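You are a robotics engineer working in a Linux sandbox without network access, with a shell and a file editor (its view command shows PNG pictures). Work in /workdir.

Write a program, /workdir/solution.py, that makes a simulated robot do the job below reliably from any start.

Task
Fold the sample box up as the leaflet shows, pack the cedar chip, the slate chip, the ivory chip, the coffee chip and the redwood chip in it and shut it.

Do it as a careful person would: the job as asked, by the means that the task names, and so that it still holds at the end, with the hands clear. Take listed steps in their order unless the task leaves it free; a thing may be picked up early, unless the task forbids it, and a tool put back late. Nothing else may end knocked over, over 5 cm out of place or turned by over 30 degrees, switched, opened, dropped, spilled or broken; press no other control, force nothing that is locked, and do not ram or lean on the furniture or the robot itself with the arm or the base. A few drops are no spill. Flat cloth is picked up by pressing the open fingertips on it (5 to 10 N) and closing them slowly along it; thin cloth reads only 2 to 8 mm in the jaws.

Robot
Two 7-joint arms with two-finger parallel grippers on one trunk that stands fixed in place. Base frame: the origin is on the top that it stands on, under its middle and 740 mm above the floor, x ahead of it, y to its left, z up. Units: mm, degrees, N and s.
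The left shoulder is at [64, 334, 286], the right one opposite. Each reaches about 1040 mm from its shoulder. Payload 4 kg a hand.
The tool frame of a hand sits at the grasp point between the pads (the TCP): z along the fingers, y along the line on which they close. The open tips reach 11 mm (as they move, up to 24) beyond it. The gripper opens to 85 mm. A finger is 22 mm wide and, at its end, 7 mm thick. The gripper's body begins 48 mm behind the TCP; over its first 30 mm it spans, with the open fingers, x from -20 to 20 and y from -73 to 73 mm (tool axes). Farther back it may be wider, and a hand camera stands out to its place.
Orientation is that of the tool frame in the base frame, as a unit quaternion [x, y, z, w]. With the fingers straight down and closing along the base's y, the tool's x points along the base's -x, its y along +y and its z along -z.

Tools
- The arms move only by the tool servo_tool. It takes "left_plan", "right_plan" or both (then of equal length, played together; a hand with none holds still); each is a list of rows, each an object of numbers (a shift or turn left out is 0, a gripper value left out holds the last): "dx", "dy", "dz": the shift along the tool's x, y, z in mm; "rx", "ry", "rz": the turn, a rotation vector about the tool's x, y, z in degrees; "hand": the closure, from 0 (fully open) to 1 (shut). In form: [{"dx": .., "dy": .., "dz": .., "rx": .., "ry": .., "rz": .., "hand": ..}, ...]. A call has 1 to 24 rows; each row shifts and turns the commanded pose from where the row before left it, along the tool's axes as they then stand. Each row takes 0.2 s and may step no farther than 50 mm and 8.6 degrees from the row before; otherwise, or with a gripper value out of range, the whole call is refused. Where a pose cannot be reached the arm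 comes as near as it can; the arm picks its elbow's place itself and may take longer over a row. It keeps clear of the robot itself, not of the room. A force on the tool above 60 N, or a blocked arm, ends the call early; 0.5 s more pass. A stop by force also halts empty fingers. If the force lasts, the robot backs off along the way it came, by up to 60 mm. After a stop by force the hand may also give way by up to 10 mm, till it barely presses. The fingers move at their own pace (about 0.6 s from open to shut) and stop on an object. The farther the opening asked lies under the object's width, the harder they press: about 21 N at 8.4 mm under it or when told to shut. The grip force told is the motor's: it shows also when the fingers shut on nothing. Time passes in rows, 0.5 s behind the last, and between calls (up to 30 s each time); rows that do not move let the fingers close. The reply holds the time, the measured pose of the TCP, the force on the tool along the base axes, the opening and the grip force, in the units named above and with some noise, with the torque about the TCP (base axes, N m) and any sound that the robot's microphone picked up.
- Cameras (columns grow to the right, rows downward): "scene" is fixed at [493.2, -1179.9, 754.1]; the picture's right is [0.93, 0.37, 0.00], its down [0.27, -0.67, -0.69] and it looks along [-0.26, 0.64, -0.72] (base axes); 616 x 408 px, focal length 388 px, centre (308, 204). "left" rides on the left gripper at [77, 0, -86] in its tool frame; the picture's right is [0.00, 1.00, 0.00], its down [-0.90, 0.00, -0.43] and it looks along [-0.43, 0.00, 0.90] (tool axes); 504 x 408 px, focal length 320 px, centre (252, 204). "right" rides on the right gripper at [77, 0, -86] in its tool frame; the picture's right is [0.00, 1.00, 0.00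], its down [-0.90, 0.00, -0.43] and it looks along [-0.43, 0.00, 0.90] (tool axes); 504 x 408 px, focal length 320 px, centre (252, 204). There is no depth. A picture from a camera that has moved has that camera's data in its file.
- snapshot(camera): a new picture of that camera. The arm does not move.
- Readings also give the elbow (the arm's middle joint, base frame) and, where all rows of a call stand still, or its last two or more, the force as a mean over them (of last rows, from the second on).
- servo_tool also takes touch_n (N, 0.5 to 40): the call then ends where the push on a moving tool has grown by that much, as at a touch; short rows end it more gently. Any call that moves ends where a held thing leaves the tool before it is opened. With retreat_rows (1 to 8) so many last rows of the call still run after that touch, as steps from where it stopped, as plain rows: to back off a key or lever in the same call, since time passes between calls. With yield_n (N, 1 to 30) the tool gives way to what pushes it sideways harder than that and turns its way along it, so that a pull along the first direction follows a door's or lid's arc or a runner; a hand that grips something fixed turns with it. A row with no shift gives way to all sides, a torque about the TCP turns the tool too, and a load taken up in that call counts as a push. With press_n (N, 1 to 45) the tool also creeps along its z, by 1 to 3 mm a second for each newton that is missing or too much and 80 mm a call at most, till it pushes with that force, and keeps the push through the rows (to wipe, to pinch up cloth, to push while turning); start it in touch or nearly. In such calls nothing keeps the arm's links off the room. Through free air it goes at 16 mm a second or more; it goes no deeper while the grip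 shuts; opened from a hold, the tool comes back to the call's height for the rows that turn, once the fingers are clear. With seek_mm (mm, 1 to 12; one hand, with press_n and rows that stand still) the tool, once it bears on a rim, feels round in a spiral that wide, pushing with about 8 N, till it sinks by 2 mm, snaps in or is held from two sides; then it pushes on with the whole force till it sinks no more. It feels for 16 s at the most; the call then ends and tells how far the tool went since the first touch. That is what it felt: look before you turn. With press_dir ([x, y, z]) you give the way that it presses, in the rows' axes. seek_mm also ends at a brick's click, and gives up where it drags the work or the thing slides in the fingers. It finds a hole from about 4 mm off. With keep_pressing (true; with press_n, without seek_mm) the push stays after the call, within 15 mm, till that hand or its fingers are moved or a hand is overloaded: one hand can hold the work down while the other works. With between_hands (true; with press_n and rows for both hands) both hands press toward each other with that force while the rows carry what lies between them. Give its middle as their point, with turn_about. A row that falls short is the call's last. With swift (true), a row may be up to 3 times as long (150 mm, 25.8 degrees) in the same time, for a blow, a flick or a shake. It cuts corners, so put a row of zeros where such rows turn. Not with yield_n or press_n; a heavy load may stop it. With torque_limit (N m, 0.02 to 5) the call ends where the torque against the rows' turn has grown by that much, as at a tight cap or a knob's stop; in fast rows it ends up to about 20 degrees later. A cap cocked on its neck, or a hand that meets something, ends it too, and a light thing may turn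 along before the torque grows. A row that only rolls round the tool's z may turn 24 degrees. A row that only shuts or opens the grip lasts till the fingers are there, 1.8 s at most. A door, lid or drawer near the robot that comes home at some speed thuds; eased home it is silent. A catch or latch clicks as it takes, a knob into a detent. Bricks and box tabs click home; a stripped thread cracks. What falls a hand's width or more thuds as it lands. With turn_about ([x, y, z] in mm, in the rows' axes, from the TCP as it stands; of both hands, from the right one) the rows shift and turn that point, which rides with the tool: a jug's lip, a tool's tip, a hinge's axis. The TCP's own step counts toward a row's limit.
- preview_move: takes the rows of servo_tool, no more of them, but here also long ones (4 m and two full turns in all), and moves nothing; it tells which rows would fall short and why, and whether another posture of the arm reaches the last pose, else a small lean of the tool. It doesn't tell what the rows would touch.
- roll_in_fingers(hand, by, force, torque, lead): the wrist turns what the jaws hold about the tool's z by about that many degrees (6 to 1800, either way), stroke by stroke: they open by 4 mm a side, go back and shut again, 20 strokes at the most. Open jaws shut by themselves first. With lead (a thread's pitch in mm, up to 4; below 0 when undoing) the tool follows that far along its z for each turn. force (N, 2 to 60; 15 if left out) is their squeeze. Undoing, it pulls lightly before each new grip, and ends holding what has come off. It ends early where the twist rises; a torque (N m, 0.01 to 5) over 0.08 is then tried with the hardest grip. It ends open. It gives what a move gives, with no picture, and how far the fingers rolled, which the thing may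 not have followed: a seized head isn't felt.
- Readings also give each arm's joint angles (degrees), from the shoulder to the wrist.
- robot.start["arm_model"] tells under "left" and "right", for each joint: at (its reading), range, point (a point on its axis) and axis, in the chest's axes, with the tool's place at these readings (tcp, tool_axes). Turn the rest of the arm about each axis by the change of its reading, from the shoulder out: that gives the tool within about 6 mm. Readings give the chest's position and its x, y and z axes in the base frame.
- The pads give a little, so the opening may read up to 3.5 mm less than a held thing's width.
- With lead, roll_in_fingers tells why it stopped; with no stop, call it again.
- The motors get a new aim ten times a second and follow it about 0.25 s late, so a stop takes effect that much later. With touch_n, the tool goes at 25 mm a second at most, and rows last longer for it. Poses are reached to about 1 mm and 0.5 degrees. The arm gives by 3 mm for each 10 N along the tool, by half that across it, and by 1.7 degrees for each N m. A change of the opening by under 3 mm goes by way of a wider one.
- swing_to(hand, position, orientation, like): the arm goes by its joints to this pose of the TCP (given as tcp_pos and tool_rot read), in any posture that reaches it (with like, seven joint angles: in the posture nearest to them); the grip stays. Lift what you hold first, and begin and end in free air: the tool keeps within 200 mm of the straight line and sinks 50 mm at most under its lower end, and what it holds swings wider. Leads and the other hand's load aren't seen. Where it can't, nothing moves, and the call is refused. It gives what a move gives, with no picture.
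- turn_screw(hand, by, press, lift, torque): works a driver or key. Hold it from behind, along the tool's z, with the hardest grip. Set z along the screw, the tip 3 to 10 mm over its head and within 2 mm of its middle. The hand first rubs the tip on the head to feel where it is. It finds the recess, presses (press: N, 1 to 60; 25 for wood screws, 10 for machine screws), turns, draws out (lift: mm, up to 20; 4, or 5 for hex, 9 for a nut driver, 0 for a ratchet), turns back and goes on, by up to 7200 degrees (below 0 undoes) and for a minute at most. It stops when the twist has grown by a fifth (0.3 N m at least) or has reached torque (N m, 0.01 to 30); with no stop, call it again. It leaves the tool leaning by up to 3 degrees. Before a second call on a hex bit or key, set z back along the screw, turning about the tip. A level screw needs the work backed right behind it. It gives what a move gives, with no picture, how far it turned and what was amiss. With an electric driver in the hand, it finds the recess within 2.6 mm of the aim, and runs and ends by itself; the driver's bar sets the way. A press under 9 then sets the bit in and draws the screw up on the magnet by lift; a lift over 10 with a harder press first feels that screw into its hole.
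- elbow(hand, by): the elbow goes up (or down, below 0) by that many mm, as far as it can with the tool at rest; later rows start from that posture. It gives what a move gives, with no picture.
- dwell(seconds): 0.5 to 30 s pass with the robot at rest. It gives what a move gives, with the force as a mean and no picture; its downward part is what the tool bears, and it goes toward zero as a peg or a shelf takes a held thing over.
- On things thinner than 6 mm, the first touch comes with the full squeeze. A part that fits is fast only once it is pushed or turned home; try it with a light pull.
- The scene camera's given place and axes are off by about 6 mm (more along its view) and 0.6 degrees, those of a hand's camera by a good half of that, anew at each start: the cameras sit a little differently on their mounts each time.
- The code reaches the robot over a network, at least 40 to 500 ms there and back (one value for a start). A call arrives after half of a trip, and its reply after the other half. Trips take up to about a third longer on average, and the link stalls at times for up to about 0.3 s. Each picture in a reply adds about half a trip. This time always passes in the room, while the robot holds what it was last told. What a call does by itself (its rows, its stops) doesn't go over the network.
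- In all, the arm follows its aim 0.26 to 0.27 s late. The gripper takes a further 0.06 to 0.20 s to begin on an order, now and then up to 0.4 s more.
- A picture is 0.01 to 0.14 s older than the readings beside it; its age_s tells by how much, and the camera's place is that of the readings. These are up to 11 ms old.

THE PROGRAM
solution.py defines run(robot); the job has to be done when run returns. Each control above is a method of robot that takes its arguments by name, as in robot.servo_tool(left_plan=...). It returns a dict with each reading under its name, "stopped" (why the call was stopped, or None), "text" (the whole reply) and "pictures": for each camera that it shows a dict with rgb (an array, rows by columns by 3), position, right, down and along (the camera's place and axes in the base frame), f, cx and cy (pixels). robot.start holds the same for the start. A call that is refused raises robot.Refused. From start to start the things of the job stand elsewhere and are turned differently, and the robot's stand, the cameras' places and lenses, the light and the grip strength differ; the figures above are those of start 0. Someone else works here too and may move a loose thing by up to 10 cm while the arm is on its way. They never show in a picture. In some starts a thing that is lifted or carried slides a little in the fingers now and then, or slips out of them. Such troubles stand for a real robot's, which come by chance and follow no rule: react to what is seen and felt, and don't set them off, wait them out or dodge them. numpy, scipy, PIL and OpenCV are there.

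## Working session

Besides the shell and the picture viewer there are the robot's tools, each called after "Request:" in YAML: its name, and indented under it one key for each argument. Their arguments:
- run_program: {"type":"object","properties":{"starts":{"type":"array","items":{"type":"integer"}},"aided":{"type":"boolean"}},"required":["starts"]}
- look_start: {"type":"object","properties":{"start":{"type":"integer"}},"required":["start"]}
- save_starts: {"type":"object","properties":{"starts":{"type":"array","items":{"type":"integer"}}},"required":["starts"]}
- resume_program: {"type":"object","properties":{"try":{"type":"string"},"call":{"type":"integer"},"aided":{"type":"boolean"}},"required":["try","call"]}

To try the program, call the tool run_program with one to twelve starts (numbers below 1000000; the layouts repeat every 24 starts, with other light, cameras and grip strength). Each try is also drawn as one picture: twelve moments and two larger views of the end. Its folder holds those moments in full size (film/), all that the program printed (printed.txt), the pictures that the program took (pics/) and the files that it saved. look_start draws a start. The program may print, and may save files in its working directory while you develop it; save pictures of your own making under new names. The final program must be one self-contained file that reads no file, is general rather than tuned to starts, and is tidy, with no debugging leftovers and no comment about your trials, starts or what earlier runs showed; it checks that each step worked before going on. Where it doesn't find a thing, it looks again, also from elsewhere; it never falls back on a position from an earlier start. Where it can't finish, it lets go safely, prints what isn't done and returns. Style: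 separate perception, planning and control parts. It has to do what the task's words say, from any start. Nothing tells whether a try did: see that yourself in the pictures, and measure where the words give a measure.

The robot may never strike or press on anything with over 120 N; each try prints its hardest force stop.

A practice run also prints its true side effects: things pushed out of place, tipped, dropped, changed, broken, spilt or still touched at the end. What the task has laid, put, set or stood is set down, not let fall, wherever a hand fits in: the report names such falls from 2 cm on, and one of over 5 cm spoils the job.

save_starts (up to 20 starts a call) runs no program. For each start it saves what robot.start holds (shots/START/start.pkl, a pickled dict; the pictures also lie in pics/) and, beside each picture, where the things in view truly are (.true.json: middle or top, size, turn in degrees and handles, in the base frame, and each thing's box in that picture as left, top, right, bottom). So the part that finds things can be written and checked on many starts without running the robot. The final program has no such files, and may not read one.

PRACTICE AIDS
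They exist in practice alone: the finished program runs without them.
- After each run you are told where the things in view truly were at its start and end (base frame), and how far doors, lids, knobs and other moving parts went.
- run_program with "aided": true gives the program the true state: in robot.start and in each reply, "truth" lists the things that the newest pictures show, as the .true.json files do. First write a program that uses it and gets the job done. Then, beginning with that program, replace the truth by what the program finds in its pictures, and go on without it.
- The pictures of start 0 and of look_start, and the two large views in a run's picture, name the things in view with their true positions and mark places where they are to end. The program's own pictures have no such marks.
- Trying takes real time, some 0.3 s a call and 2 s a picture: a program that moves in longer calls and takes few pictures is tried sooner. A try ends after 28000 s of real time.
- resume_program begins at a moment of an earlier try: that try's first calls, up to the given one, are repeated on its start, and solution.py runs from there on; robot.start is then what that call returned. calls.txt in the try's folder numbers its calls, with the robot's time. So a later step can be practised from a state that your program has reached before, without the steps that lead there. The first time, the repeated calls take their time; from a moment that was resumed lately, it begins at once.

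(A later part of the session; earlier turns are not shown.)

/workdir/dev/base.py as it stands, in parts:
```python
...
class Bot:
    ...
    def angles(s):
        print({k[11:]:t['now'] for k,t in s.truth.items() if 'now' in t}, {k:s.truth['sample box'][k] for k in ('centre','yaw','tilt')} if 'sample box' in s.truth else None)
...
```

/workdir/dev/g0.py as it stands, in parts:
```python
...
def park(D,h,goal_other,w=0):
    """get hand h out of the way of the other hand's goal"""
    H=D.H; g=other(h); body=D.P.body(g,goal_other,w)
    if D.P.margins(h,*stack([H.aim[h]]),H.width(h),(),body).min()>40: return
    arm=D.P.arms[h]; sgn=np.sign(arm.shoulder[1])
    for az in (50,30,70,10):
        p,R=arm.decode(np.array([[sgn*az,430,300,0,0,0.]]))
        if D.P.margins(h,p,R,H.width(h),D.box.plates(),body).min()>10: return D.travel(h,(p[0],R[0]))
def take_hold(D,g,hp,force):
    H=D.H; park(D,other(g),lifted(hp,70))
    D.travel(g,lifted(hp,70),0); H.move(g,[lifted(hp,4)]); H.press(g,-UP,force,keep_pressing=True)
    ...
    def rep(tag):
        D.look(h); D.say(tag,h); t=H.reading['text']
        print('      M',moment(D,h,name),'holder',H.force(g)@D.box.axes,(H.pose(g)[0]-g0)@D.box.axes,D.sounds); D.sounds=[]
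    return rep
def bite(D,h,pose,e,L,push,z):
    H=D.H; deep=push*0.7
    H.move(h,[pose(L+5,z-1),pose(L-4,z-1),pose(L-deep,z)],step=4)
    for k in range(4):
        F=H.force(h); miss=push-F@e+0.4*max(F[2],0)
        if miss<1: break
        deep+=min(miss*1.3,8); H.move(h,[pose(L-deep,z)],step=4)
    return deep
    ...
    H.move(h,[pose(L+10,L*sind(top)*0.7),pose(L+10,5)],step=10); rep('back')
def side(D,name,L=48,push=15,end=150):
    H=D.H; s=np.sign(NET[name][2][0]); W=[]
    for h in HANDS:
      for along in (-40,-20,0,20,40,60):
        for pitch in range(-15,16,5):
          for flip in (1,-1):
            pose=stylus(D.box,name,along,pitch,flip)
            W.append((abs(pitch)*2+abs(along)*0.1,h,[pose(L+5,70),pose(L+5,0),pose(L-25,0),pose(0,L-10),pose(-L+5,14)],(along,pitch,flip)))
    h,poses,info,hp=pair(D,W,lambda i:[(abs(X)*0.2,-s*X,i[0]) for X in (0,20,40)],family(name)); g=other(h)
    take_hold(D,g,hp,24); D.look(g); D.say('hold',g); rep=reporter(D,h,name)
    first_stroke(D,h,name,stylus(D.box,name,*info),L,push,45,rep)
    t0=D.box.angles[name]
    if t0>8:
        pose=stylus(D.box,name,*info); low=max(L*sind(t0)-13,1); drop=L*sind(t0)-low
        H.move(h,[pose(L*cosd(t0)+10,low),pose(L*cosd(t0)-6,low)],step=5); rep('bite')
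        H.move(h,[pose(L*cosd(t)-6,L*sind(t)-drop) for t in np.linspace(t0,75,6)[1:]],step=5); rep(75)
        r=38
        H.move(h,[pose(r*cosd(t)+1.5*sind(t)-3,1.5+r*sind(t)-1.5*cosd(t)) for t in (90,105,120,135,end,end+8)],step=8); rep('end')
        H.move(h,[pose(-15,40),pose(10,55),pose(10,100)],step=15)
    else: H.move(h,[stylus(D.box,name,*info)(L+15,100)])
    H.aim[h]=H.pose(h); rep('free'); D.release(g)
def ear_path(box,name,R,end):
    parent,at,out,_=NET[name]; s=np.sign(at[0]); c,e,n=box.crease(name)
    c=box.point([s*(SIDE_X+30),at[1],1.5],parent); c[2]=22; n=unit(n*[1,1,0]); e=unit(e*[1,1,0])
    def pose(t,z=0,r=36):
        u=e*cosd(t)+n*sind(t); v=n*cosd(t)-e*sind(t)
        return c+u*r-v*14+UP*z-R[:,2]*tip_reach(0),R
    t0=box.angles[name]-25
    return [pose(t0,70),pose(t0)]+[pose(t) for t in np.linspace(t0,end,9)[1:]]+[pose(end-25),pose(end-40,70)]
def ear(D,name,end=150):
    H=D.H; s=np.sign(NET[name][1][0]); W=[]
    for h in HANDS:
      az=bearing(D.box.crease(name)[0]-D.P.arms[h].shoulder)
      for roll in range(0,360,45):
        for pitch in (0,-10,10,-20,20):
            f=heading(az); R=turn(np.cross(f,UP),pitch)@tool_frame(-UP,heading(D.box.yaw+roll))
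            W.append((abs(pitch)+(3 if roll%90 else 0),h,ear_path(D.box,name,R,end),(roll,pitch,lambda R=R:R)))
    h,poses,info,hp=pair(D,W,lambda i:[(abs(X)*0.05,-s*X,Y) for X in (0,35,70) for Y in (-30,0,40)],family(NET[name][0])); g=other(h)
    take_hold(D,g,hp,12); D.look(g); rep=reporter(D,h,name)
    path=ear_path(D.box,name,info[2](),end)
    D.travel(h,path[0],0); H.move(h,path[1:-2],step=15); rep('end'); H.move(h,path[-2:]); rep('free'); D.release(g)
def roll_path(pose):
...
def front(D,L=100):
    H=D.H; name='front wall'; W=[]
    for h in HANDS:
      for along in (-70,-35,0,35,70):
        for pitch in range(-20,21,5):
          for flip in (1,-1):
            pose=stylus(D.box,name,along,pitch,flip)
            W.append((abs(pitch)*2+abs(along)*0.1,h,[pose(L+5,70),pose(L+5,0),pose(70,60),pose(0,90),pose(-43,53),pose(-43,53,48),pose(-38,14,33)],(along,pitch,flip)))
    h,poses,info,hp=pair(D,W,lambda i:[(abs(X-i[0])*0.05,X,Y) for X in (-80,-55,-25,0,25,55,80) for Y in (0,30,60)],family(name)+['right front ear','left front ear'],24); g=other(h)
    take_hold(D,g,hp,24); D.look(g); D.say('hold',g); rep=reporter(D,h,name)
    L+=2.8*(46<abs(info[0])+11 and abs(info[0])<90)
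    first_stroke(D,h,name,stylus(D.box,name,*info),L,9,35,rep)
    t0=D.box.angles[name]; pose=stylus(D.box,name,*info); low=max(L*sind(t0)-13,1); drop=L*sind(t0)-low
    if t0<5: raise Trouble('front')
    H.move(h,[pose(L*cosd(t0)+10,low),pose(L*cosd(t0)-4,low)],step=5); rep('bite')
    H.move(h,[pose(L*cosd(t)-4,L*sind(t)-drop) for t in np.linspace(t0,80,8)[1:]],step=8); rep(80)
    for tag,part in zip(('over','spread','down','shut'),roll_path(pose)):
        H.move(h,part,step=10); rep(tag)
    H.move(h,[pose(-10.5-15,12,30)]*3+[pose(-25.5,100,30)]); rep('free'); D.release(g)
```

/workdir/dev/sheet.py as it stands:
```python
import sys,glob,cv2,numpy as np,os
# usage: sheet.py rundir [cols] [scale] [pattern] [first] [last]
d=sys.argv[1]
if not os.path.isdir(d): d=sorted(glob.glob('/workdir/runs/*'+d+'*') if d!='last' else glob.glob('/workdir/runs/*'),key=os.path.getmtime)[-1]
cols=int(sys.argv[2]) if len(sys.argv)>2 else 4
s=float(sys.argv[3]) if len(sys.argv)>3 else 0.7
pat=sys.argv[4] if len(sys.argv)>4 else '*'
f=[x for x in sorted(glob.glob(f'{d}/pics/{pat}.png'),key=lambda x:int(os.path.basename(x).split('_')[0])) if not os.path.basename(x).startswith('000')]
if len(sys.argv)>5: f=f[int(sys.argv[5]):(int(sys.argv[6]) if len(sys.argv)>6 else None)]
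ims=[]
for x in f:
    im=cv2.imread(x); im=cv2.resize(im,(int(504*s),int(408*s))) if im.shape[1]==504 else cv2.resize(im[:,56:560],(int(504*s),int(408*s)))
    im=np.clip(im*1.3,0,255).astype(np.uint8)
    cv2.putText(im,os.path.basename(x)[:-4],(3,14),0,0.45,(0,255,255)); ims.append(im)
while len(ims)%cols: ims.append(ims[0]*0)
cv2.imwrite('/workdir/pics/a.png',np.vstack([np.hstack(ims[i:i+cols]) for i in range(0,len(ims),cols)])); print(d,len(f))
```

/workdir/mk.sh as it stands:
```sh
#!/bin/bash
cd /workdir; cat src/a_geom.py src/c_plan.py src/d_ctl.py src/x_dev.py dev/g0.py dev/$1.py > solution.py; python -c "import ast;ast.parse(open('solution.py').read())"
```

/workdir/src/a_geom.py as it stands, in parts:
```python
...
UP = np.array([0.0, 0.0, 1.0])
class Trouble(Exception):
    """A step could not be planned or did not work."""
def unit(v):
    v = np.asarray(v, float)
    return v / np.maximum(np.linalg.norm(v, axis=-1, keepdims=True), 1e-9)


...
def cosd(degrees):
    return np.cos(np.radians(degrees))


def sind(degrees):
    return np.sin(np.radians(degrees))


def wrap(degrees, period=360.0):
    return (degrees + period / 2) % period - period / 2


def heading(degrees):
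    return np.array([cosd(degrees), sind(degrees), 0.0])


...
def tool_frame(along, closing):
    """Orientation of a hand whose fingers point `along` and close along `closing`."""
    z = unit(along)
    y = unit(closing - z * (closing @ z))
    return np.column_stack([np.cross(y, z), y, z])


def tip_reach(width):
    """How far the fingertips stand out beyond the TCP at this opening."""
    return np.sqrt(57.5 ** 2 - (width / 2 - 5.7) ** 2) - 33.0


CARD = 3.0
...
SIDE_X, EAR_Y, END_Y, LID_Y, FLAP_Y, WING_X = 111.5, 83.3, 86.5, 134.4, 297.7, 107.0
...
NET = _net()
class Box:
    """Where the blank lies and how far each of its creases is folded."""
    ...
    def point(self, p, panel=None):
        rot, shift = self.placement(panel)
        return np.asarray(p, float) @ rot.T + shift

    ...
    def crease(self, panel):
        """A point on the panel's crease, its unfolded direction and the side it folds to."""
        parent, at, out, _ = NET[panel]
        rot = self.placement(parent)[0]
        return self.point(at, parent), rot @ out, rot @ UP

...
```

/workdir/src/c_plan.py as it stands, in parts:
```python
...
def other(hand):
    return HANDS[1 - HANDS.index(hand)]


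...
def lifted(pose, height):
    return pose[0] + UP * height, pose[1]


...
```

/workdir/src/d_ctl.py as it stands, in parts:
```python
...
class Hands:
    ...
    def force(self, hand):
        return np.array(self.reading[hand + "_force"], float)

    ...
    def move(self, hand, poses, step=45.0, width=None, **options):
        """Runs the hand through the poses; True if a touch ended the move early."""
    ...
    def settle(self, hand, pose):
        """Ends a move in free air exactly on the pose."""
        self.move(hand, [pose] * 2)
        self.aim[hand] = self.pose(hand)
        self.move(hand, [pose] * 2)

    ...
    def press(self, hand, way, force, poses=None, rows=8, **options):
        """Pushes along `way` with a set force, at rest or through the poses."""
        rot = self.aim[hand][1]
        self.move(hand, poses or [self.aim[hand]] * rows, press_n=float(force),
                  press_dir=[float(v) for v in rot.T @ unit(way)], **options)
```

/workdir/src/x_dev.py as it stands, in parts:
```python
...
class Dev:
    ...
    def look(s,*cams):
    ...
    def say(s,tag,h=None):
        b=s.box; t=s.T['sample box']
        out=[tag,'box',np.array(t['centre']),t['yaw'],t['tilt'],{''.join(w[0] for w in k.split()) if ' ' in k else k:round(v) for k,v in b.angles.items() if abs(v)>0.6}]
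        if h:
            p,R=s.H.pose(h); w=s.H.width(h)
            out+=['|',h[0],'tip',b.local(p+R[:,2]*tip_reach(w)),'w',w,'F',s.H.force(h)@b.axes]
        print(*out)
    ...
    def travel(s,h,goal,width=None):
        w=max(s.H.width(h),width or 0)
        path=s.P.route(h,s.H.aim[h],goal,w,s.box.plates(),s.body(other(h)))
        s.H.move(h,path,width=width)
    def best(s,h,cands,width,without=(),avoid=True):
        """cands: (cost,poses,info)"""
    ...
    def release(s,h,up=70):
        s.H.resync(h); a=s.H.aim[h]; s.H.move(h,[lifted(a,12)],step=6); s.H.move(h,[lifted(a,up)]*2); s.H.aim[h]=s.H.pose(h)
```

Request:
run_program:
  starts: [2]
  aided: true

```text
start 2: the program crashed; ended at 165 s after 94 calls; force stops 0; side effects: sample box is still touched; picture: runs/035_start2/film.png
truly, at the start (base frame, mm): sample box middle [285.0, -547.0, 2.0], turned -179.0 degrees; cedar chip middle [235.0, -258.0, 10.0], turned -21.0 degrees; sample box inside top [285.0, -548.0, 3.0], turned -179.0 degrees; slate chip middle [335.0, -249.0, 10.0], turned -178.0 degrees; ivory chip middle [273.0, -144.0, 10.0], turned 155.0 degrees; coffee chip middle [152.0, -151.0, 10.0], turned -4.0 degrees; redwood chip middle [144.0, -254.0, 10.0], turned -98.0 degrees; sample box left side middle [420.0, -544.0, 2.0], turned to 0.0 degrees (shut 90.0, open 0.0); sample box left back ear middle [422.0, -654.0, 2.0], turned to 0.0 degrees (shut 90.0, open 0.0); sample box left front ear middle [418.0, -431.0, 2.0], turned to -0.0 degrees (shut 90.0, open 0.0); sample box left lid wing middle [415.0, -763.0, 2.0], turned to 0.0 degrees (shut 90.0, open 0.0); sample box back wall middle [287.0, -657.0, 2.0], turned to -0.0 degrees (shut 90.0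, open 0.0); sample box front wall middle [282.0, -436.0, 2.0], turned to -0.0 degrees (shut 90.0, open 0.0); sample box lid middle [289.0, -763.0, 2.0], turned to 0.0 degrees (shut 90.0, open 0.0); sample box wall top middle [282.0, -408.0, 2.0], turned to -0.0 degrees (shut 90.0, open 0.0); sample box inner wall middle [281.0, -382.0, 2.0], turned to -0.0 degrees (shut 90.0, open 0.0)
truly, at the end (base frame, mm): sample box middle [333.0, -594.0, 2.0], turned -174.0 degrees; cedar chip middle [235.0, -258.0, 10.0], turned -21.0 degrees; sample box inside top [334.0, -596.0, 3.0], turned -174.0 degrees; slate chip middle [335.0, -249.0, 10.0], turned -178.0 degrees; ivory chip middle [273.0, -144.0, 10.0], turned 155.0 degrees; coffee chip middle [152.0, -151.0, 10.0], turned -4.0 degrees; redwood chip middle [144.0, -254.0, 10.0], turned -98.0 degrees; sample box right side middle [215.0, -607.0, 25.0], turned to 72.1 degrees (shut 90.0, open 0.0); sample box inner wall middle [315.0, -430.0, 2.0], turned to -0.6 degrees (shut 90.0, open 0.0); sample box wall top middle [318.0, -457.0, 2.0], turned to -0.8 degrees (shut 90.0, open 0.0); sample box front wall middle [321.0, -484.0, 2.0], turned to 0.7 degrees (shut 90.0, open 0.0); sample box right front ear middle [204.0, -496.0, 25.0], turned to 2.6 degrees (shut 90.0, open 0.0); sample box left front ear middle [455.0, -467.0, 2.0], turned to 1.0 degrees (shut 90.0, open 0.0); sample box back wall middle [346.0, -704.0, 2.0], turned to 0.1 degrees (shut 90.0, open 0.0); sample box right back ear middle [225.0, -717.0, 23.0], turned to -7.1 degrees (shut 90.0, open 0.0); sample box left side middle [468.0, -579.0, 2.0], turned to 0.1 degrees (shut 90.0, open 0.0)
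truly, parts that move: sample box left side turns from 90 (shut) to 0 (open) degrees: 0 at the start, 0 to 2.6 on the way, 0.1 at the end; sample box left back ear turns from 90 (shut) to 0 (open) degrees: 0 at the start, 0 to 1.1 on the way, 0.9 at the end; sample box left front ear turns from 90 (shut) to 0 (open) degrees: -0 at the start, -0 to 1.3 on the way, 1 at the end; sample box left lid wing turns from 90 (shut) to 0 (open) degrees: 0 at the start, 0 to 0 on the way, 0 at the end; sample box back wall turns from 90 (shut) to 0 (open) degrees: -0 at the start, -0 to 0.4 on the way, 0.1 at the end; sample box front wall turns from 90 (shut) to 0 (open) degrees: -0 at the start, -1.9 to 0.7 on the way, 0.7 at the end; sample box lid turns from 90 (shut) to 0 (open) degrees: 0 at the start, 0 to 0 on the way, 0 at the end; sample box wall top turns from 90 (shut) to 0 (open) degrees: -0 at the start, -0.8 to 1.2 on the way, -0.8 at the end
 4.6 -5.2 24.2] [ 4.9  3.8 -0.2] []
SIDES box [ 299. -557.    2.] -179.0 0 {'rs': 74, 'rfe': -7, 'rbe': -7, 'lfe': 1}
 pair -13.3 right [90, 0] (np.float64(0.0), -30, 0, 40, -1)
end box [ 299. -559.    2.] -179.0 0 {'rs': 74, 'rfe': -7, 'rbe': -7, 'lfe': 1} | r tip [-110.6  -58.9   24.6] w 0.1 F [-0.1  0.4  0.4]
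      M 0.0 holder [ 0.2 -4.  12.3] [0.  0.1 0. ] []
free box [ 299. -559.    2.] -179.0 0 {'rs': 74, 'rfe': -7, 'rbe': -7, 'lfe': 1} | r tip [-100.5  -84.9   96.2] w 0.1 F [ 0.2  0.3 -0.3]
      M -0.03 holder [ 0.9 -3.4 11.6] [0.  0.2 0. ] []
 pair 21.4 right [270, -20] (np.float64(-70.0), -30, -15, 45, -1)
end box [ 336. -582.    2.] -171.0 0 {'fw': -2, 'wt': 1, 'iw': 2, 'rs': 100, 'rfe': 18, 'rbe': -7, 'lfe': 1, 'lbe': 1} | r tip [ 116.2 -103.6   27.1] w 0.1 F [ 4.5 -3.5  1.7]
      M 0.03 holder [-3.3  1.6 10.7] [-5.3  3.   1.1] []
free box [ 337. -580.    2.] -172.0 0 {'iw': 1, 'rs': 74, 'rfe': 2, 'rbe': -7, 'lfe': 1, 'lbe': 1} | r tip [ 105.2 -119.8   97.4] w 0.1 F [ 0.1 -0.  -0.1]
      M 0.0 holder [-4.7  0.3 10.9] [-6.9  1.6 -0.1] []
EARS box [ 333. -579.    2.] -172.0 0 {'iw': 1, 'rs': 74, 'rfe': 2, 'rbe': -7, 'lfe': 1, 'lbe': 1}
 pair 15.7 right [-70, 5, -1] (55, 0, 0, 45, -1)
hold box [ 334. -585.    2.] -172.0 0 {'iw': 1, 'rs': 74, 'rfe': 2, 'rbe': -7, 'lfe': 1, 'lbe': 1} | l tip [52.9  1.3 10.2] w 0.0 F [ 1.9 -9.5 23.5]
in 12 box [ 334. -593.    2.] -173.0 0 {'iw': 1, 'rs': 74, 'rfe': 2, 'rbe': -7, 'lfe': 1, 'lbe': 1} | r tip [ -70.3 -195.1    0.3] w 0.1 F [ -3.7 -10.1   0.9]
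      M -0.1 holder [ 1.2 -0.  23. ] [ 1.4  4.9 -0.2] []
top box [ 333. -594.    2.] -174.0 0 {'fw': 1, 'wt': -1, 'rs': 72, 'rfe': 3, 'rbe': -7, 'lfe': 1, 'lbe': 1} | r tip [ -66.8 -170.9   59.5] w 0.1 F [-0.4 -0.1  0.1]
      M -0.0 holder [ 0.9  0.7 23.1] [1.4 5.8 0. ] []
back box [ 333. -594.    2.] -174.0 0 {'fw': 1, 'wt': -1, 'rs': 72, 'rfe': 3, 'rbe': -7, 'lfe': 1, 'lbe': 1} | r tip [ -66.2 -213.6    6.6] w 0.1 F [-0.7  0.5 -0.7]
      M 0.08 holder [ 0.7  1.2 23. ] [1.3 5.8 0. ] []
Traceback (most recent call last):
  File "solution.py", line 632, in run
    front(D); D.look(); D.say('FRONT')
    ~~~~~^^^
  File "solution.py", line 621, in front
    if t0<5: raise Trouble('front')
             ^^^^^^^^^^^^^^^^^^^^^^
<run_path>.Trouble: front
```

```bash
cd /workdir && head -30 runs/035*/printed.txt | cut -c1-170; grep -n "" runs/035*/calls.txt | sed -n 1,50p | cut -c1-110 | head -5; python dev/sheet.py 035 4 0.8 '*right' 0 12
```

```text
 pair 10.2 right [0, -10, 1] (np.float64(-0.0), 0, -15, 40, -1)
hold box [ 286. -551.    2.] -179.0 0 {} | l tip [0.5 2.2 9.6] w 0.0 F [ 1.3 -9.1 23.1]
in 24 box [ 300. -554.    2.] -180.0 0 {} | r tip [164.4   0.2   1.5] w 0.1 F [21.4  2.9 15.1]
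      M -0.69 holder [-5.  -2.4 23. ] [-8.8  2.3 -0.2] []
top box [ 305. -554.    2.] -180.0 0 {'rs': 43, 'rbe': 1} | r tip [150.9   0.3  33.3] w 0.1 F [11.8  1.   5. ]
      M 0.21 holder [-5.8 -2.2 22.7] [-10.3   2.6  -0.1] []
back box [ 305. -554.    2.] -180.0 0 {'rs': 18, 'rbe': 1} | r tip [195.2  -0.1   4.9] w 0.1 F [0.  0.3 0.1]
      M -0.01 holder [-6.1 -2.  22.9] [-10.3   2.6  -0.1] []
bite box [ 309. -555.    2.] -180.0 0 {'rs': 17, 'rbe': 1} | r tip [170.   -0.8   1.5] w 0.1 F [16.6  0.5  5.9]
      M -0.3 holder [-7.5 -2.4 23.1] [-11.9   2.4  -0.3] []
75 box [ 310. -555.    2.] 180.0 0 {'rs': 80} | r tip [133.2  -0.5  33. ] w 0.1 F [ 4.6 -0.4  3. ]
      M 0.1 holder [-8.  -1.8 23.3] [-12.5   2.7  -0.3] []
end box [ 310. -555.    1.] 180.0 0 {'rs': 144, 'rfe': -20, 'rbe': -20} | r tip [89.5 -0.1 22. ] w 0.1 F [ 9.3 -1.2 16. ]
      M 0.66 holder [-6.9 -1.3 23.1] [-12.4   2.7  -0.3] []
free box [ 310. -555.    2.] 180.0 0 {'rs': 74, 'rfe': -7, 'rbe': -7} | r tip [134.9  -0.2 100.4] w 0.1 F [0.3 0.2 0.6]
      M 0.02 holder [-7.8 -1.8 22.7] [-12.3   2.7  -0.3] []
 pair -10.0 right [-20, 0, -1] (np.float64(20.0), -20, 0, 35, -1)
hold box [ 304. -557.    2.] -180.0 0 {'rs': 74, 'rfe': -7, 'rbe': -7} | l tip [ 22.2 -20.6   8.9] w 0.0 F [ 0.6 -7.2 20.1]
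in 40 box [ 297. -561.    2.] -179.0 0 {'rs': 74, 'rfe': -7, 'rbe': -7, 'lfe': 1} | r tip [-138.6  -23.3    2.5] w 0.1 F [-2.9  0.5  5.3]
      M -0.1 holder [ 4.8 -4.  22.2] [ 5.1  3.7 -0.2] []
top box [ 297. -561.    2.] -179.0 0 {'rs': 74, 'rfe': -7, 'rbe': -7, 'lfe': 1} | r tip [-119.1  -24.7   34.9] w 0.1 F [-1.2  0.7  0.1]
      M 0.04 holder [ 4.7 -3.5 22.4] [ 5.   3.7 -0.2] []
back box [ 297. -561.    2.] -179.0 0 {'rs': 74, 'rfe': -7, 'rbe': -7, 'lfe': 1} | r tip [-187.1  -22.7    6.9] w 0.1 F [-0.9 -0.8 -0.1]
      M 0.01 holder [ 5.2 -3.5 22.6] [ 5.   3.8 -0.2] []
free box [ 297. -561.    2.] -179.0 0 {'rs': 74, 'rfe': -7, 'rbe': -7, 'lfe': 1} | r tip [-183.2  -22.8  100.1] w 0.1 F [ 0.3 -0.  -0.3]
      M -0.01 holder [ 4.6 -5.2 24.2] [ 4.9  3.8 -0.2] []
SIDES box [ 299. -557.    2.] -179.0 0 {'rs': 74, 'rfe': -7, 'rbe': -7, 'lfe': 1}
 pair -13.3 right [90, 0] (np.float64(0.0), -30, 0, 40, -1)
end box [ 299. -559.    2.] -179.0 0 {'rs': 74, 'rfe': -7, 'rbe': -7, 'lfe': 1} | r tip [-110.6  -58.9   24.6] w 0.1 F [-0.1  0.4  0.4]
      M 0.0 holder [ 0.2 -4.  12.3] [0.  0.1 0. ] []
1:1 0.1 s snapshot
2:2 6.4 s servo_tool
3:3 7.6 s servo_tool
4:4 9.9 s servo_tool
5:5 10.1 s snapshot
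/workdir/runs/035_start2 12
```

View /workdir/pics/a.png

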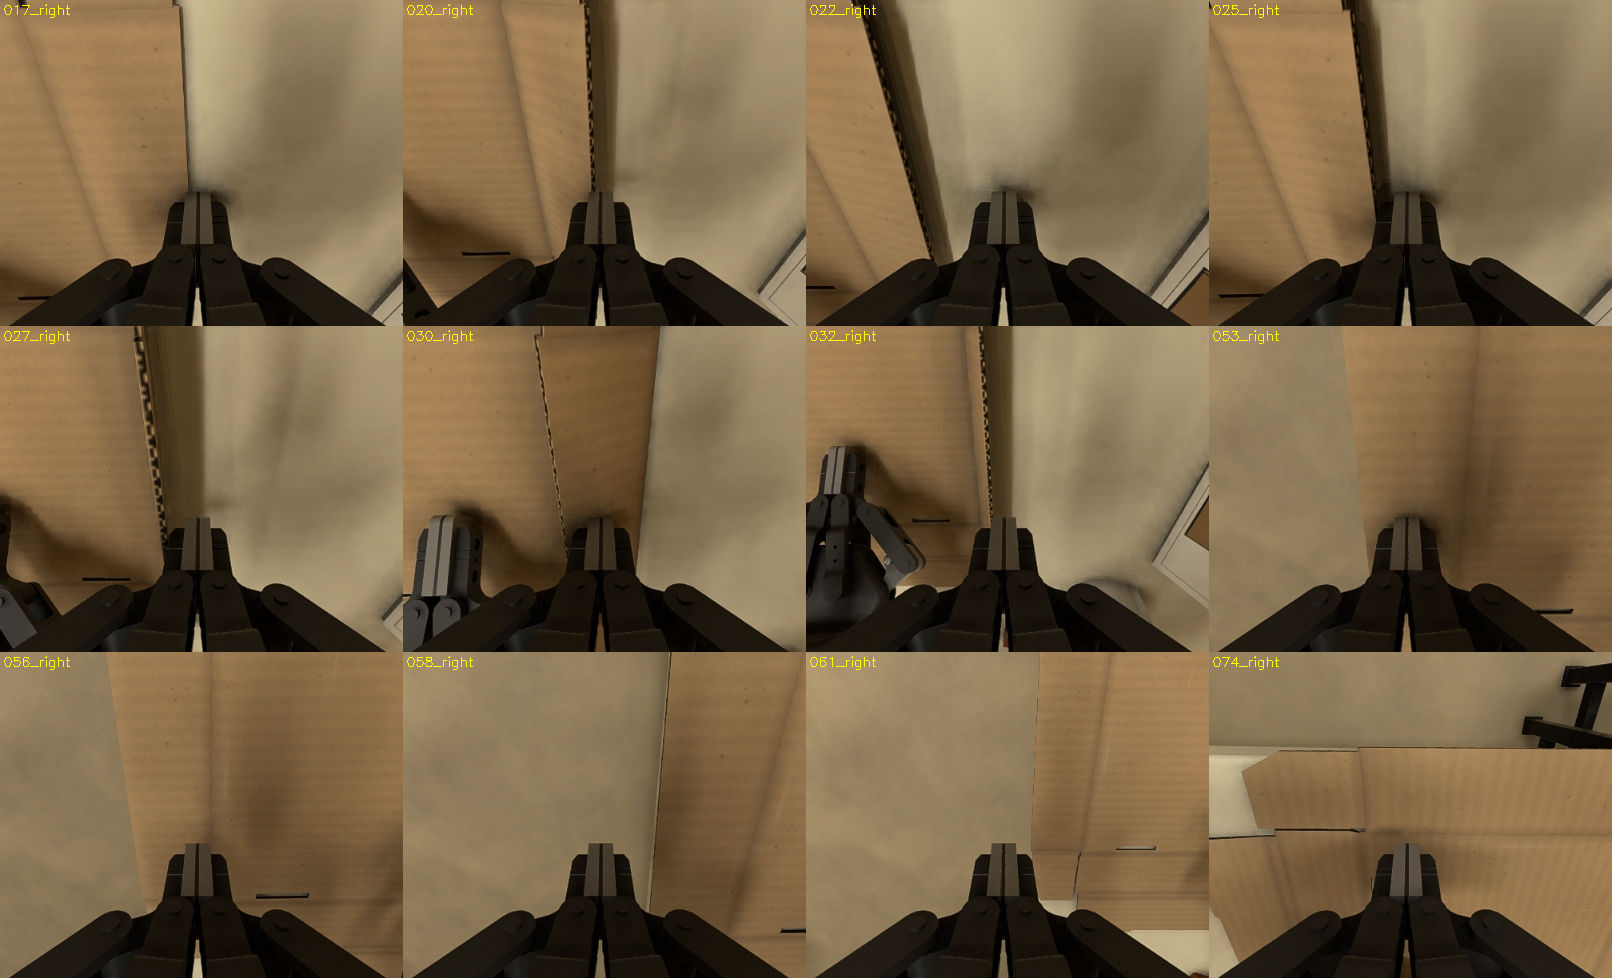

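```bash
cd /workdir
python - <<'E'
s=open('dev/g0.py').read()
a=s.index("def bite("); b=s.index("def side(")
s=s[:a]+'''def bite(D,h,pose,e,L,push):
    H=D.H; z=-2
    for k in range(3):
        H.move(h,[pose(L+5,z)],step=4); fz=H.force(h)[2]
        if fz>4: z+=(fz-6)/2.6; break
        z-=4
    table=fz>4; deep=push*0.4
    for k in range(6):
        H.move(h,[pose(L-deep,z)],step=4)
        F=H.force(h); miss=push-F@e+0.4*max(F[2],0)*table
        print('        bite',round(deep,1),round(z,1),F@e,F[2])
        if miss<1: break
        deep+=min(miss*1.2,6)
        if table: z+=np.clip((F[2]-6)/2.6,-2,2)
    return deep,z
def first_stroke(D,h,name,pose,L,push,top,rep):
    H=D.H; at,e,n=D.box.crease(name)
    D.travel(h,pose(L+5,70)[:2],0); H.settle(h,pose(L+5,5))
    deep,z=bite(D,h,pose,e,L,push); rep('in %d'%deep)
    z=min(z+max(H.force(h)[2],0)/2.6,0)
    H.move(h,[pose(L*cosd(t)-deep-min(t/8,2),L*sind(t)+z) for t in np.linspace(0,top,4)],step=3); rep('top')
    H.move(h,[pose(L+10,L*sind(top)*0.7),pose(L+10,5)],step=10); rep('back')
def drag(D,h,goal,spot=(0,70),w=70):
    H=D.H; b=D.box; dy=wrap(goal.yaw-b.yaw); c=[]
    for roll in range(0,360,30):
        poses=[]
        for t in np.linspace(0,1,7):
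            R=tool_frame(-UP,heading(b.yaw+dy*t+roll))
            poses.append((b.point([*spot,CARD])*(1-t)+goal.point([*spot,CARD])*t-R[:,2]*tip_reach(w),R))
        c.append((0,poses,roll))
    park(D,other(h),lifted(poses[0],50),w)
    poses,_=D.best(h,c,w,without=NET)
    D.travel(h,lifted(poses[0],70),w); H.move(h,[lifted(poses[0],4)]); H.press(h,-UP,12,rows=6)
    dz=H.aim[h][0][2]-poses[0][0][2]
    H.move(h,[lifted(p,dz) for p in poses],step=15); D.release(h); D.look(h); D.say('dragged',h)
'''+s[b:]
s=s.replace("pose(L*cosd(t0)+10,low),pose(L*cosd(t0)-6,low)","pose(L*cosd(t0)+12,low),pose(L*cosd(t0)-1,low)").replace("pose(L*cosd(t)-6,L*sind(t)-drop)","pose(L*cosd(t)-2,L*sind(t)-drop)")
s=s.replace("pose(L*cosd(t0)+10,low),pose(L*cosd(t0)-4,low)","pose(L*cosd(t0)+12,low),pose(L*cosd(t0)+1,low)").replace("pose(L*cosd(t)-4,L*sind(t)-drop)","pose(L*cosd(t)+1,L*sind(t)-drop)")
s=s.replace("push=15,end=150","push=14,end=150")
a=s.index("def ear_path("); b=s.index("def ear(")
s=s[:a]+'''def ear_path(box,name,R,end):
    parent,at,out,flat=NET[name]; s=np.sign(at[0]); c,e,n=box.crease(name); L=np.ptp(flat[:,1])
    c=box.point([s*(SIDE_X+20),at[1],1.5],parent); c[2]=16; n=unit(n*[1,1,0]); e=unit(e*[1,1,0])
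    def pose(t,z=0):
        u=e*cosd(t)+n*sind(t); v=n*cosd(t)-e*sind(t); r=np.interp(t,[40,90],[L-2,L-14])
        return c+u*r-v*14+UP*(z+np.interp(t,[0,50],[0,8]))-R[:,2]*tip_reach(0),R
    t0=box.angles[name]-18
    return [pose(t0,70),pose(t0)]+[pose(t) for t in np.linspace(t0,end,9)[1:]]+[pose(end-25),pose(end-40,70)]
'''+s[b:]
s=s.replace("take_hold(D,g,hp,12)","take_hold(D,g,hp,18)")
s=s.replace("H.move(h,path[1:-2],step=15); rep('end')","H.move(h,path[1:5],step=15); rep('mid'); H.move(h,path[5:-2],step=15); rep('end')")
open('dev/g0.py','w').write(s)
E
cat > dev/g2.py <<'E'
def run(robot):
    D=Dev(robot); H=D.H; D.leaf=([-96,-612,133],87); D.look()
    drag(D,'right',Box((290,-570),205))
    for n in ('left side','right side'):
        side(D,n); D.look()
        if D.box.angles[n]<60: return
    for n in ('left front ear','right front ear'):
        ear(D,n); D.look()
        if D.box.angles[n]<60: return
    front(D); D.look(); D.say('FRONT')
E
./mk.sh g2
```

```text
(no output)
```

Request:
run_program:
  starts: [2]
  aided: true

```text
start 2: the program ran to its end; ended at 66 s after 36 calls; force stops 0; side effects: none; picture: runs/036_start2/film.png
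truly, at the start (base frame, mm): sample box middle [285.0, -547.0, 2.0], turned -179.0 degrees; cedar chip middle [235.0, -258.0, 10.0], turned -21.0 degrees; sample box inside top [285.0, -548.0, 3.0], turned -179.0 degrees; slate chip middle [335.0, -249.0, 10.0], turned -178.0 degrees; ivory chip middle [273.0, -144.0, 10.0], turned 155.0 degrees; coffee chip middle [152.0, -151.0, 10.0], turned -4.0 degrees; redwood chip middle [144.0, -254.0, 10.0], turned -98.0 degrees; sample box left side middle [420.0, -544.0, 2.0], turned to 0.0 degrees (shut 90.0, open 0.0); sample box left back ear middle [422.0, -654.0, 2.0], turned to 0.0 degrees (shut 90.0, open 0.0); sample box left front ear middle [418.0, -431.0, 2.0], turned to -0.0 degrees (shut 90.0, open 0.0); sample box left lid wing middle [415.0, -763.0, 2.0], turned to 0.0 degrees (shut 90.0, open 0.0); sample box back wall middle [287.0, -657.0, 2.0], turned to -0.0 degrees (shut 90.0, open 0.0); sample box front wall middle [282.0, -436.0, 2.0], turned to -0.0 degrees (shut 90.0, open 0.0); sample box lid middle [289.0, -763.0, 2.0], turned to 0.0 degrees (shut 90.0, open 0.0); sample box wall top middle [282.0, -408.0, 2.0], turned to -0.0 degrees (shut 90.0, open 0.0); sample box inner wall middle [281.0, -382.0, 2.0], turned to -0.0 degrees (shut 90.0, open 0.0)
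truly, at the end (base frame, mm): sample box middle [297.0, -571.0, 2.0], turned -172.0 degrees; cedar chip middle [235.0, -258.0, 10.0], turned -21.0 degrees; sample box inside top [297.0, -573.0, 3.0], turned -172.0 degrees; slate chip middle [335.0, -249.0, 10.0], turned -178.0 degrees; ivory chip middle [273.0, -144.0, 10.0], turned 155.0 degrees; redwood chip middle [144.0, -254.0, 10.0], turned -98.0 degrees; sample box front wall middle [282.0, -461.0, 2.0], turned to 0.0 degrees (shut 90.0, open 0.0); sample box wall top middle [278.0, -434.0, 2.0], turned to -0.0 degrees (shut 90.0, open 0.0); sample box inner wall middle [275.0, -407.0, 2.0], turned to -0.0 degrees (shut 90.0, open 0.0); sample box left side middle [431.0, -553.0, 2.0], turned to 0.1 degrees (shut 90.0, open 0.0); sample box right front ear middle [147.0, -478.0, 2.0], turned to 0.1 degrees (shut 90.0, open 0.0); sample box right side middle [162.0, -589.0, 2.0], turned to 0.3 degrees (shut 90.0, open 0.0); sample box left front ear middle [416.0, -441.0, 2.0], turned to 0.1 degrees (shut 90.0, open 0.0); sample box back wall middle [311.0, -681.0, 2.0], turned to -0.0 degrees (shut 90.0, open 0.0); sample box left back ear middle [446.0, -662.0, 2.0], turned to 0.4 degrees (shut 90.0, open 0.0); sample box right back ear middle [177.0, -698.0, 2.0], turned to 0.4 degrees (shut 90.0, open 0.0)
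truly, parts that move: sample box left side turns from 90 (shut) to 0 (open) degrees: 0 at the start, 0 to 0.5 on the way, 0.1 at the end; sample box left back ear turns from 90 (shut) to 0 (open) degrees: 0 at the start, 0 to 0.4 on the way, 0.4 at the end; sample box left front ear turns from 90 (shut) to 0 (open) degrees: -0 at the start, -0 to 0.1 on the way, 0.1 at the end; sample box left lid wing turns from 90 (shut) to 0 (open) degrees: 0 at the start, 0 to 0 on the way, 0 at the end; sample box back wall turns from 90 (shut) to 0 (open) degrees: -0 at the start, -0 to 0.1 on the way, -0 at the end; sample box front wall turns from 90 (shut) to 0 (open) degrees: -0 at the start, -0 to 0.1 on the way, 0 at the end; sample box lid turns from 90 (shut) to 0 (open) degrees: 0 at the start, -0.1 to 0 on the way, -0 at the end; sample box wall top turns from 90 (shut) to 0 (open) degrees: -0 at the start, -0 to -0 on the way, -0 at the end
 best right 14.0 0
dragged box [ 303. -566.    2.] -173.0 0 {} | r tip [-7.4 66.9 65.6] w 69.8 F [-0.4  0.3  0. ]
 pair -8.0 right [-40, 0, -1] (np.float64(20.0), -40, 0, 35, -1)
hold box [ 304. -571.    2.] -173.0 0 {} | l tip [ 25.6 -39.2   8.6] w 0.0 F [ 0.4 -8.8 25. ]
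        bite 5.6 -14 9.812260826468563 1.4
        bite 10.6 -14 10.667232419484192 -0.6
        bite 14.6 -14 18.123515491134626 -3.7
in 14 box [ 300. -574.    2.] -173.0 0 {} | r tip [-171.8  -40.4  -10.7] w 0.1 F [-18.1   0.9  -3.7]
      M -0.02 holder [ 3.  -4.7 23.5] [3.7 3.  0. ] []
top box [ 294. -576.    2.] -172.0 0 {} | r tip [-147.6  -40.    22. ] w 0.1 F [-0.1 -0.6  0.7]
      M -0.02 holder [ 4.9 -3.  21.2] [6.9 3.7 0.2] []
back box [ 295. -576.    2.] -172.0 0 {} | r tip [-187.2  -38.7    4.7] w 0.1 F [0.1 0.2 0. ]
      M -0.0 holder [ 4.1 -3.9 22.7] [6.8 3.7 0.2] []
free box [ 295. -576.    2.] -172.0 0 {} | r tip [-182.9  -39.9  101.6] w 0.1 F [ 0.1 -1.   0.8]
      M -0.06 holder [ 6.3 -1.8 23.7] [6.8 3.7 0.2] []
```

```bash
cd /workdir && cat $(ls -d runs/* | tail -1)/printed.txt | cut -c1-190 | head -48
```

```text
 best right 14.0 0
dragged box [ 303. -566.    2.] -173.0 0 {} | r tip [-7.4 66.9 65.6] w 69.8 F [-0.4  0.3  0. ]
 pair -8.0 right [-40, 0, -1] (np.float64(20.0), -40, 0, 35, -1)
hold box [ 304. -571.    2.] -173.0 0 {} | l tip [ 25.6 -39.2   8.6] w 0.0 F [ 0.4 -8.8 25. ]
        bite 5.6 -14 9.812260826468563 1.4
        bite 10.6 -14 10.667232419484192 -0.6
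        bite 14.6 -14 18.123515491134626 -3.7
in 14 box [ 300. -574.    2.] -173.0 0 {} | r tip [-171.8  -40.4  -10.7] w 0.1 F [-18.1   0.9  -3.7]
      M -0.02 holder [ 3.  -4.7 23.5] [3.7 3.  0. ] []
top box [ 294. -576.    2.] -172.0 0 {} | r tip [-147.6  -40.    22. ] w 0.1 F [-0.1 -0.6  0.7]
      M -0.02 holder [ 4.9 -3.  21.2] [6.9 3.7 0.2] []
back box [ 295. -576.    2.] -172.0 0 {} | r tip [-187.2  -38.7    4.7] w 0.1 F [0.1 0.2 0. ]
      M -0.0 holder [ 4.1 -3.9 22.7] [6.8 3.7 0.2] []
free box [ 295. -576.    2.] -172.0 0 {} | r tip [-182.9  -39.9  101.6] w 0.1 F [ 0.1 -1.   0.8]
      M -0.06 holder [ 6.3 -1.8 23.7] [6.8 3.7 0.2] []
```

```bash
cd /workdir
python - <<'E'
s=open('dev/g0.py').read()
a=s.index("def drag("); b=s.index("def side(")
s=s[:a]+'''def drag(D,h,goal,spot=(0,60),w=80):
    H=D.H; b=D.box; dy=wrap(goal.yaw-b.yaw); c=[]; p0,p1=b.point([*spot,CARD]),goal.point([*spot,CARD])
    laps=int(np.ceil(max(abs(dy)/0.15-np.linalg.norm(p1-p0),0)/90))
    for roll in range(0,360,30):
        poses=[]
        for t in np.linspace(0,1,max(6*laps,6)+1):
            R=tool_frame(-UP,heading(b.yaw+dy*t+roll))
            poses.append((p0*(1-t)+p1*t+15*(heading(360*laps*t+goal.yaw-90)-heading(goal.yaw-90))-R[:,2]*tip_reach(w),R))
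        c.append((0,poses,roll))
    park(D,other(h),lifted(poses[0],50),w)
    poses,_=D.best(h,c,w,without=NET)
    D.travel(h,lifted(poses[0],70),w); H.move(h,[lifted(poses[0],4)]); H.press(h,-UP,12,rows=6)
    dz=H.aim[h][0][2]-poses[0][0][2]
    H.move(h,[lifted(p,dz) for p in poses],step=18); D.say('pressing',h); D.release(h); D.look(h); D.say('dragged',h)
'''+s[b:]
s=s.replace("    table=fz>4; deep","    table=fz>4\n    if not table: raise Trouble('no table')\n    deep")
open('dev/g0.py','w').write(s)
E
cat > dev/g2.py <<'E'
def run(robot):
    D=Dev(robot); H=D.H; D.leaf=([-96,-612,133],87); D.look()
    drag(D,'right',Box((262,-575),200))
    for n in ('left side','right side'):
        if n[0]=='r': drag(D,'right',Box((290,-570),205))
        side(D,n); D.look()
        if D.box.angles[n]<60: return
    for n in ('left front ear','right front ear'):
        ear(D,n); D.look()
        if D.box.angles[n]<60: return
    front(D); D.look(); D.say('FRONT')
E
./mk.sh g2
```

```text
(no output)
```

Request:
run_program:
  starts: [2]
  aided: true

```text
start 2: the program ran to its end; ended at 153 s after 82 calls; force stops 0; side effects: none; picture: runs/037_start2/film.png
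truly, at the start (base frame, mm): sample box middle [285.0, -547.0, 2.0], turned -179.0 degrees; cedar chip middle [235.0, -258.0, 10.0], turned -21.0 degrees; sample box inside top [285.0, -548.0, 3.0], turned -179.0 degrees; slate chip middle [335.0, -249.0, 10.0], turned -178.0 degrees; ivory chip middle [273.0, -144.0, 10.0], turned 155.0 degrees; coffee chip middle [152.0, -151.0, 10.0], turned -4.0 degrees; redwood chip middle [144.0, -254.0, 10.0], turned -98.0 degrees; sample box left side middle [420.0, -544.0, 2.0], turned to 0.0 degrees (shut 90.0, open 0.0); sample box left back ear middle [422.0, -654.0, 2.0], turned to 0.0 degrees (shut 90.0, open 0.0); sample box left front ear middle [418.0, -431.0, 2.0], turned to -0.0 degrees (shut 90.0, open 0.0); sample box left lid wing middle [415.0, -763.0, 2.0], turned to 0.0 degrees (shut 90.0, open 0.0); sample box back wall middle [287.0, -657.0, 2.0], turned to -0.0 degrees (shut 90.0, open 0.0); sample box front wall middle [282.0, -436.0, 2.0], turned to -0.0 degrees (shut 90.0, open 0.0); sample box lid middle [289.0, -763.0, 2.0], turned to 0.0 degrees (shut 90.0, open 0.0); sample box wall top middle [282.0, -408.0, 2.0], turned to -0.0 degrees (shut 90.0, open 0.0); sample box inner wall middle [281.0, -382.0, 2.0], turned to -0.0 degrees (shut 90.0, open 0.0)
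truly, at the end (base frame, mm): sample box middle [292.0, -579.0, 2.0], turned -172.0 degrees; sample box inside top [292.0, -581.0, 3.0], turned -172.0 degrees; slate chip middle [335.0, -249.0, 10.0], turned -178.0 degrees; ivory chip middle [273.0, -144.0, 10.0], turned 155.0 degrees; coffee chip middle [152.0, -151.0, 10.0], turned -4.0 degrees; redwood chip middle [144.0, -254.0, 10.0], turned -98.0 degrees; sample box front wall middle [276.0, -470.0, 2.0], turned to 0.1 degrees (shut 90.0, open 0.0); sample box left side middle [409.0, -562.0, 25.0], turned to 73.1 degrees (shut 90.0, open 0.0); sample box wall top middle [272.0, -443.0, 2.0], turned to -0.0 degrees (shut 90.0, open 0.0); sample box right side middle [157.0, -599.0, 2.0], turned to 0.0 degrees (shut 90.0, open 0.0); sample box back wall middle [307.0, -689.0, 2.0], turned to -0.0 degrees (shut 90.0, open 0.0); sample box left front ear middle [395.0, -451.0, 24.0], turned to -5.7 degrees (shut 90.0, open 0.0); sample box inner wall middle [268.0, -416.0, 2.0], turned to -0.0 degrees (shut 90.0, open 0.0); sample box right back ear middle [173.0, -708.0, 2.0], turned to 0.2 degrees (shut 90.0, open 0.0); sample box right front ear middle [141.0, -488.0, 2.0], turned to 0.1 degrees (shut 90.0, open 0.0); sample box left back ear middle [427.0, -671.0, 24.0], turned to -5.7 degrees (shut 90.0, open 0.0)
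truly, parts that move: sample box left side turns from 90 (shut) to 0 (open) degrees: 0 at the start, 0 to 143.1 on the way, 73.1 at the end; sample box left back ear turns from 90 (shut) to 0 (open) degrees: 0 at the start, -17 to 0.6 on the way, -5.7 at the end; sample box left front ear turns from 90 (shut) to 0 (open) degrees: -0 at the start, -17.1 to 0.2 on the way, -5.7 at the end; sample box left lid wing turns from 90 (shut) to 0 (open) degrees: 0 at the start, 0 to 0.1 on the way, 0.1 at the end; sample box back wall turns from 90 (shut) to 0 (open) degrees: -0 at the start, -0 to 0.1 on the way, -0 at the end; sample box front wall turns from 90 (shut) to 0 (open) degrees: -0 at the start, -0 to 0.1 on the way, 0.1 at the end; sample box lid turns from 90 (shut) to 0 (open) degrees: 0 at the start, -0.1 to 0 on the way, -0 at the end; sample box wall top turns from 90 (shut) to 0 (open) degrees: -0 at the start, -0 to -0 on the way, -0 at the end
 -5.1 22.8] [4.1 2.3 0. ] []
top box [ 271. -586.    2.] -176.0 0 {'ls': 48} | r tip [-148.8   -2.8   35.1] w 0.0 F [-10.1   1.5   4.1]
      M 0.22 holder [ 6.  -5.1 23.3] [ 6.4  3.2 -0.2] []
back box [ 271. -586.    2.] -176.0 0 {'ls': 20} | r tip [-189.1   -4.3    4.7] w 0.0 F [-0.5  0.5 -0.7]
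      M 0.05 holder [ 5.9 -5.1 23.2] [ 6.3  3.2 -0.2] []
bite box [ 271. -586.    2.] -176.0 0 {'ls': 24} | r tip [-168.6   -2.     5.7] w 0.0 F [-6.8 -1.8  1.3]
      M -0.04 holder [ 4.6 -4.  23.4] [ 6.3  3.3 -0.2] []
75 box [ 271. -586.    2.] -176.0 0 {'ls': 82} | r tip [-132.4   -1.6   33.7] w 0.0 F [-4.5 -1.6  2.8]
      M 0.11 holder [ 6.3 -4.3 23.3] [ 6.4  3.4 -0.2] []
end box [ 271. -586.    2.] -176.0 0 {'ls': 143, 'lfe': -17, 'lbe': -17} | r tip [-86.6  -1.6  24.8] w 0.0 F [-6.4 -3.4 13.5]
      M 0.58 holder [ 5.6 -4.1 23.4] [ 6.3  3.4 -0.2] []
free box [ 271. -586.    2.] -176.0 0 {'ls': 74, 'lfe': -6, 'lbe': -6} | r tip [-128.8   -1.8   99.8] w 0.0 F [ 0.4  1.6 -0.7]
      M -0.03 holder [ 5.3 -3.6 23.4] [ 6.3  3.5 -0.2] []
 best right 16.4 0
pressing box [ 291. -578.    2.] -172.0 0 {'ls': 74, 'lfe': -6, 'lbe': -6} | r tip [-38.6  50.2   2.8] w 81.3 F [ 0.9  3.6 10.2]
dragged box [ 291. -575.    2.] -172.0 0 {'ls': 73, 'lfe': -6, 'lbe': -6} | r tip [-16.8  54.7  71.1] w 80.1 F [1.1 0.2 0.8]
 pair 4.6 right [0, -5, 1] (np.float64(-0.0), 0, 0, 45, -1)
hold box [ 292. -581.    2.] -172.0 0 {'ls': 73, 'lfe': -6, 'lbe': -6} | l tip [-2.5  0.5 10.3] w 0.1 F [ 1.8 -7.7 21.5]
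        bite 5.6 -2.0 1.1572757898936483 2.1
        bite 11.6 -3.5 5.872021861969388 12.7
        bite 17.6 -1.5 3.763018661217966 8.1
        bite 23.6 -0.7 4.041364863138097 7.1
        bite 29.6 -0.3 3.6484689080456914 6.3
        bite 35.6 -0.2 3.1827751300690306 6.6
in 41 box [ 292. -582.    2.] -172.0 0 {'ls': 73, 'lfe': -6, 'lbe': -6} | r tip [133.1   0.7   3.3] w 0.1 F [ 3.2 -0.3  6.6]
      M -0.09 holder [ 0.8 -6.7 22.8] [-0.3  1.5 -0.1] []
top box [ 293. -583.    2.] -172.0 0 {'ls': 73, 'lfe': -6, 'lbe': -6} | r tip [110.8   0.2  35.3] w 0.1 F [-0.7 -0.1  0.6]
      M -0.02 holder [-0.  -5.8 22.5] [-0.4  1.6 -0.1] []
back box [ 293. -583.    2.] -172.0 0 {'ls': 73, 'lfe': -6, 'lbe': -6} | r tip [179.7  -0.1   7.4] w 0.1 F [-0.2  0.3  0. ]
      M -0.0 holder [ 0.  -6.4 23.1] [-0.4  1.7 -0.1] []
free box [ 293. -583.    2.] -172.0 0 {'ls': 73, 'lfe': -6, 'lbe': -6} | r tip [182.1   4.4 105.2] w 0.1 F [ 0.1 -0.6  0.6]
      M -0.03 holder [ 0.7 -8.  24.3] [-0.2  1.6 -0.2] []
```

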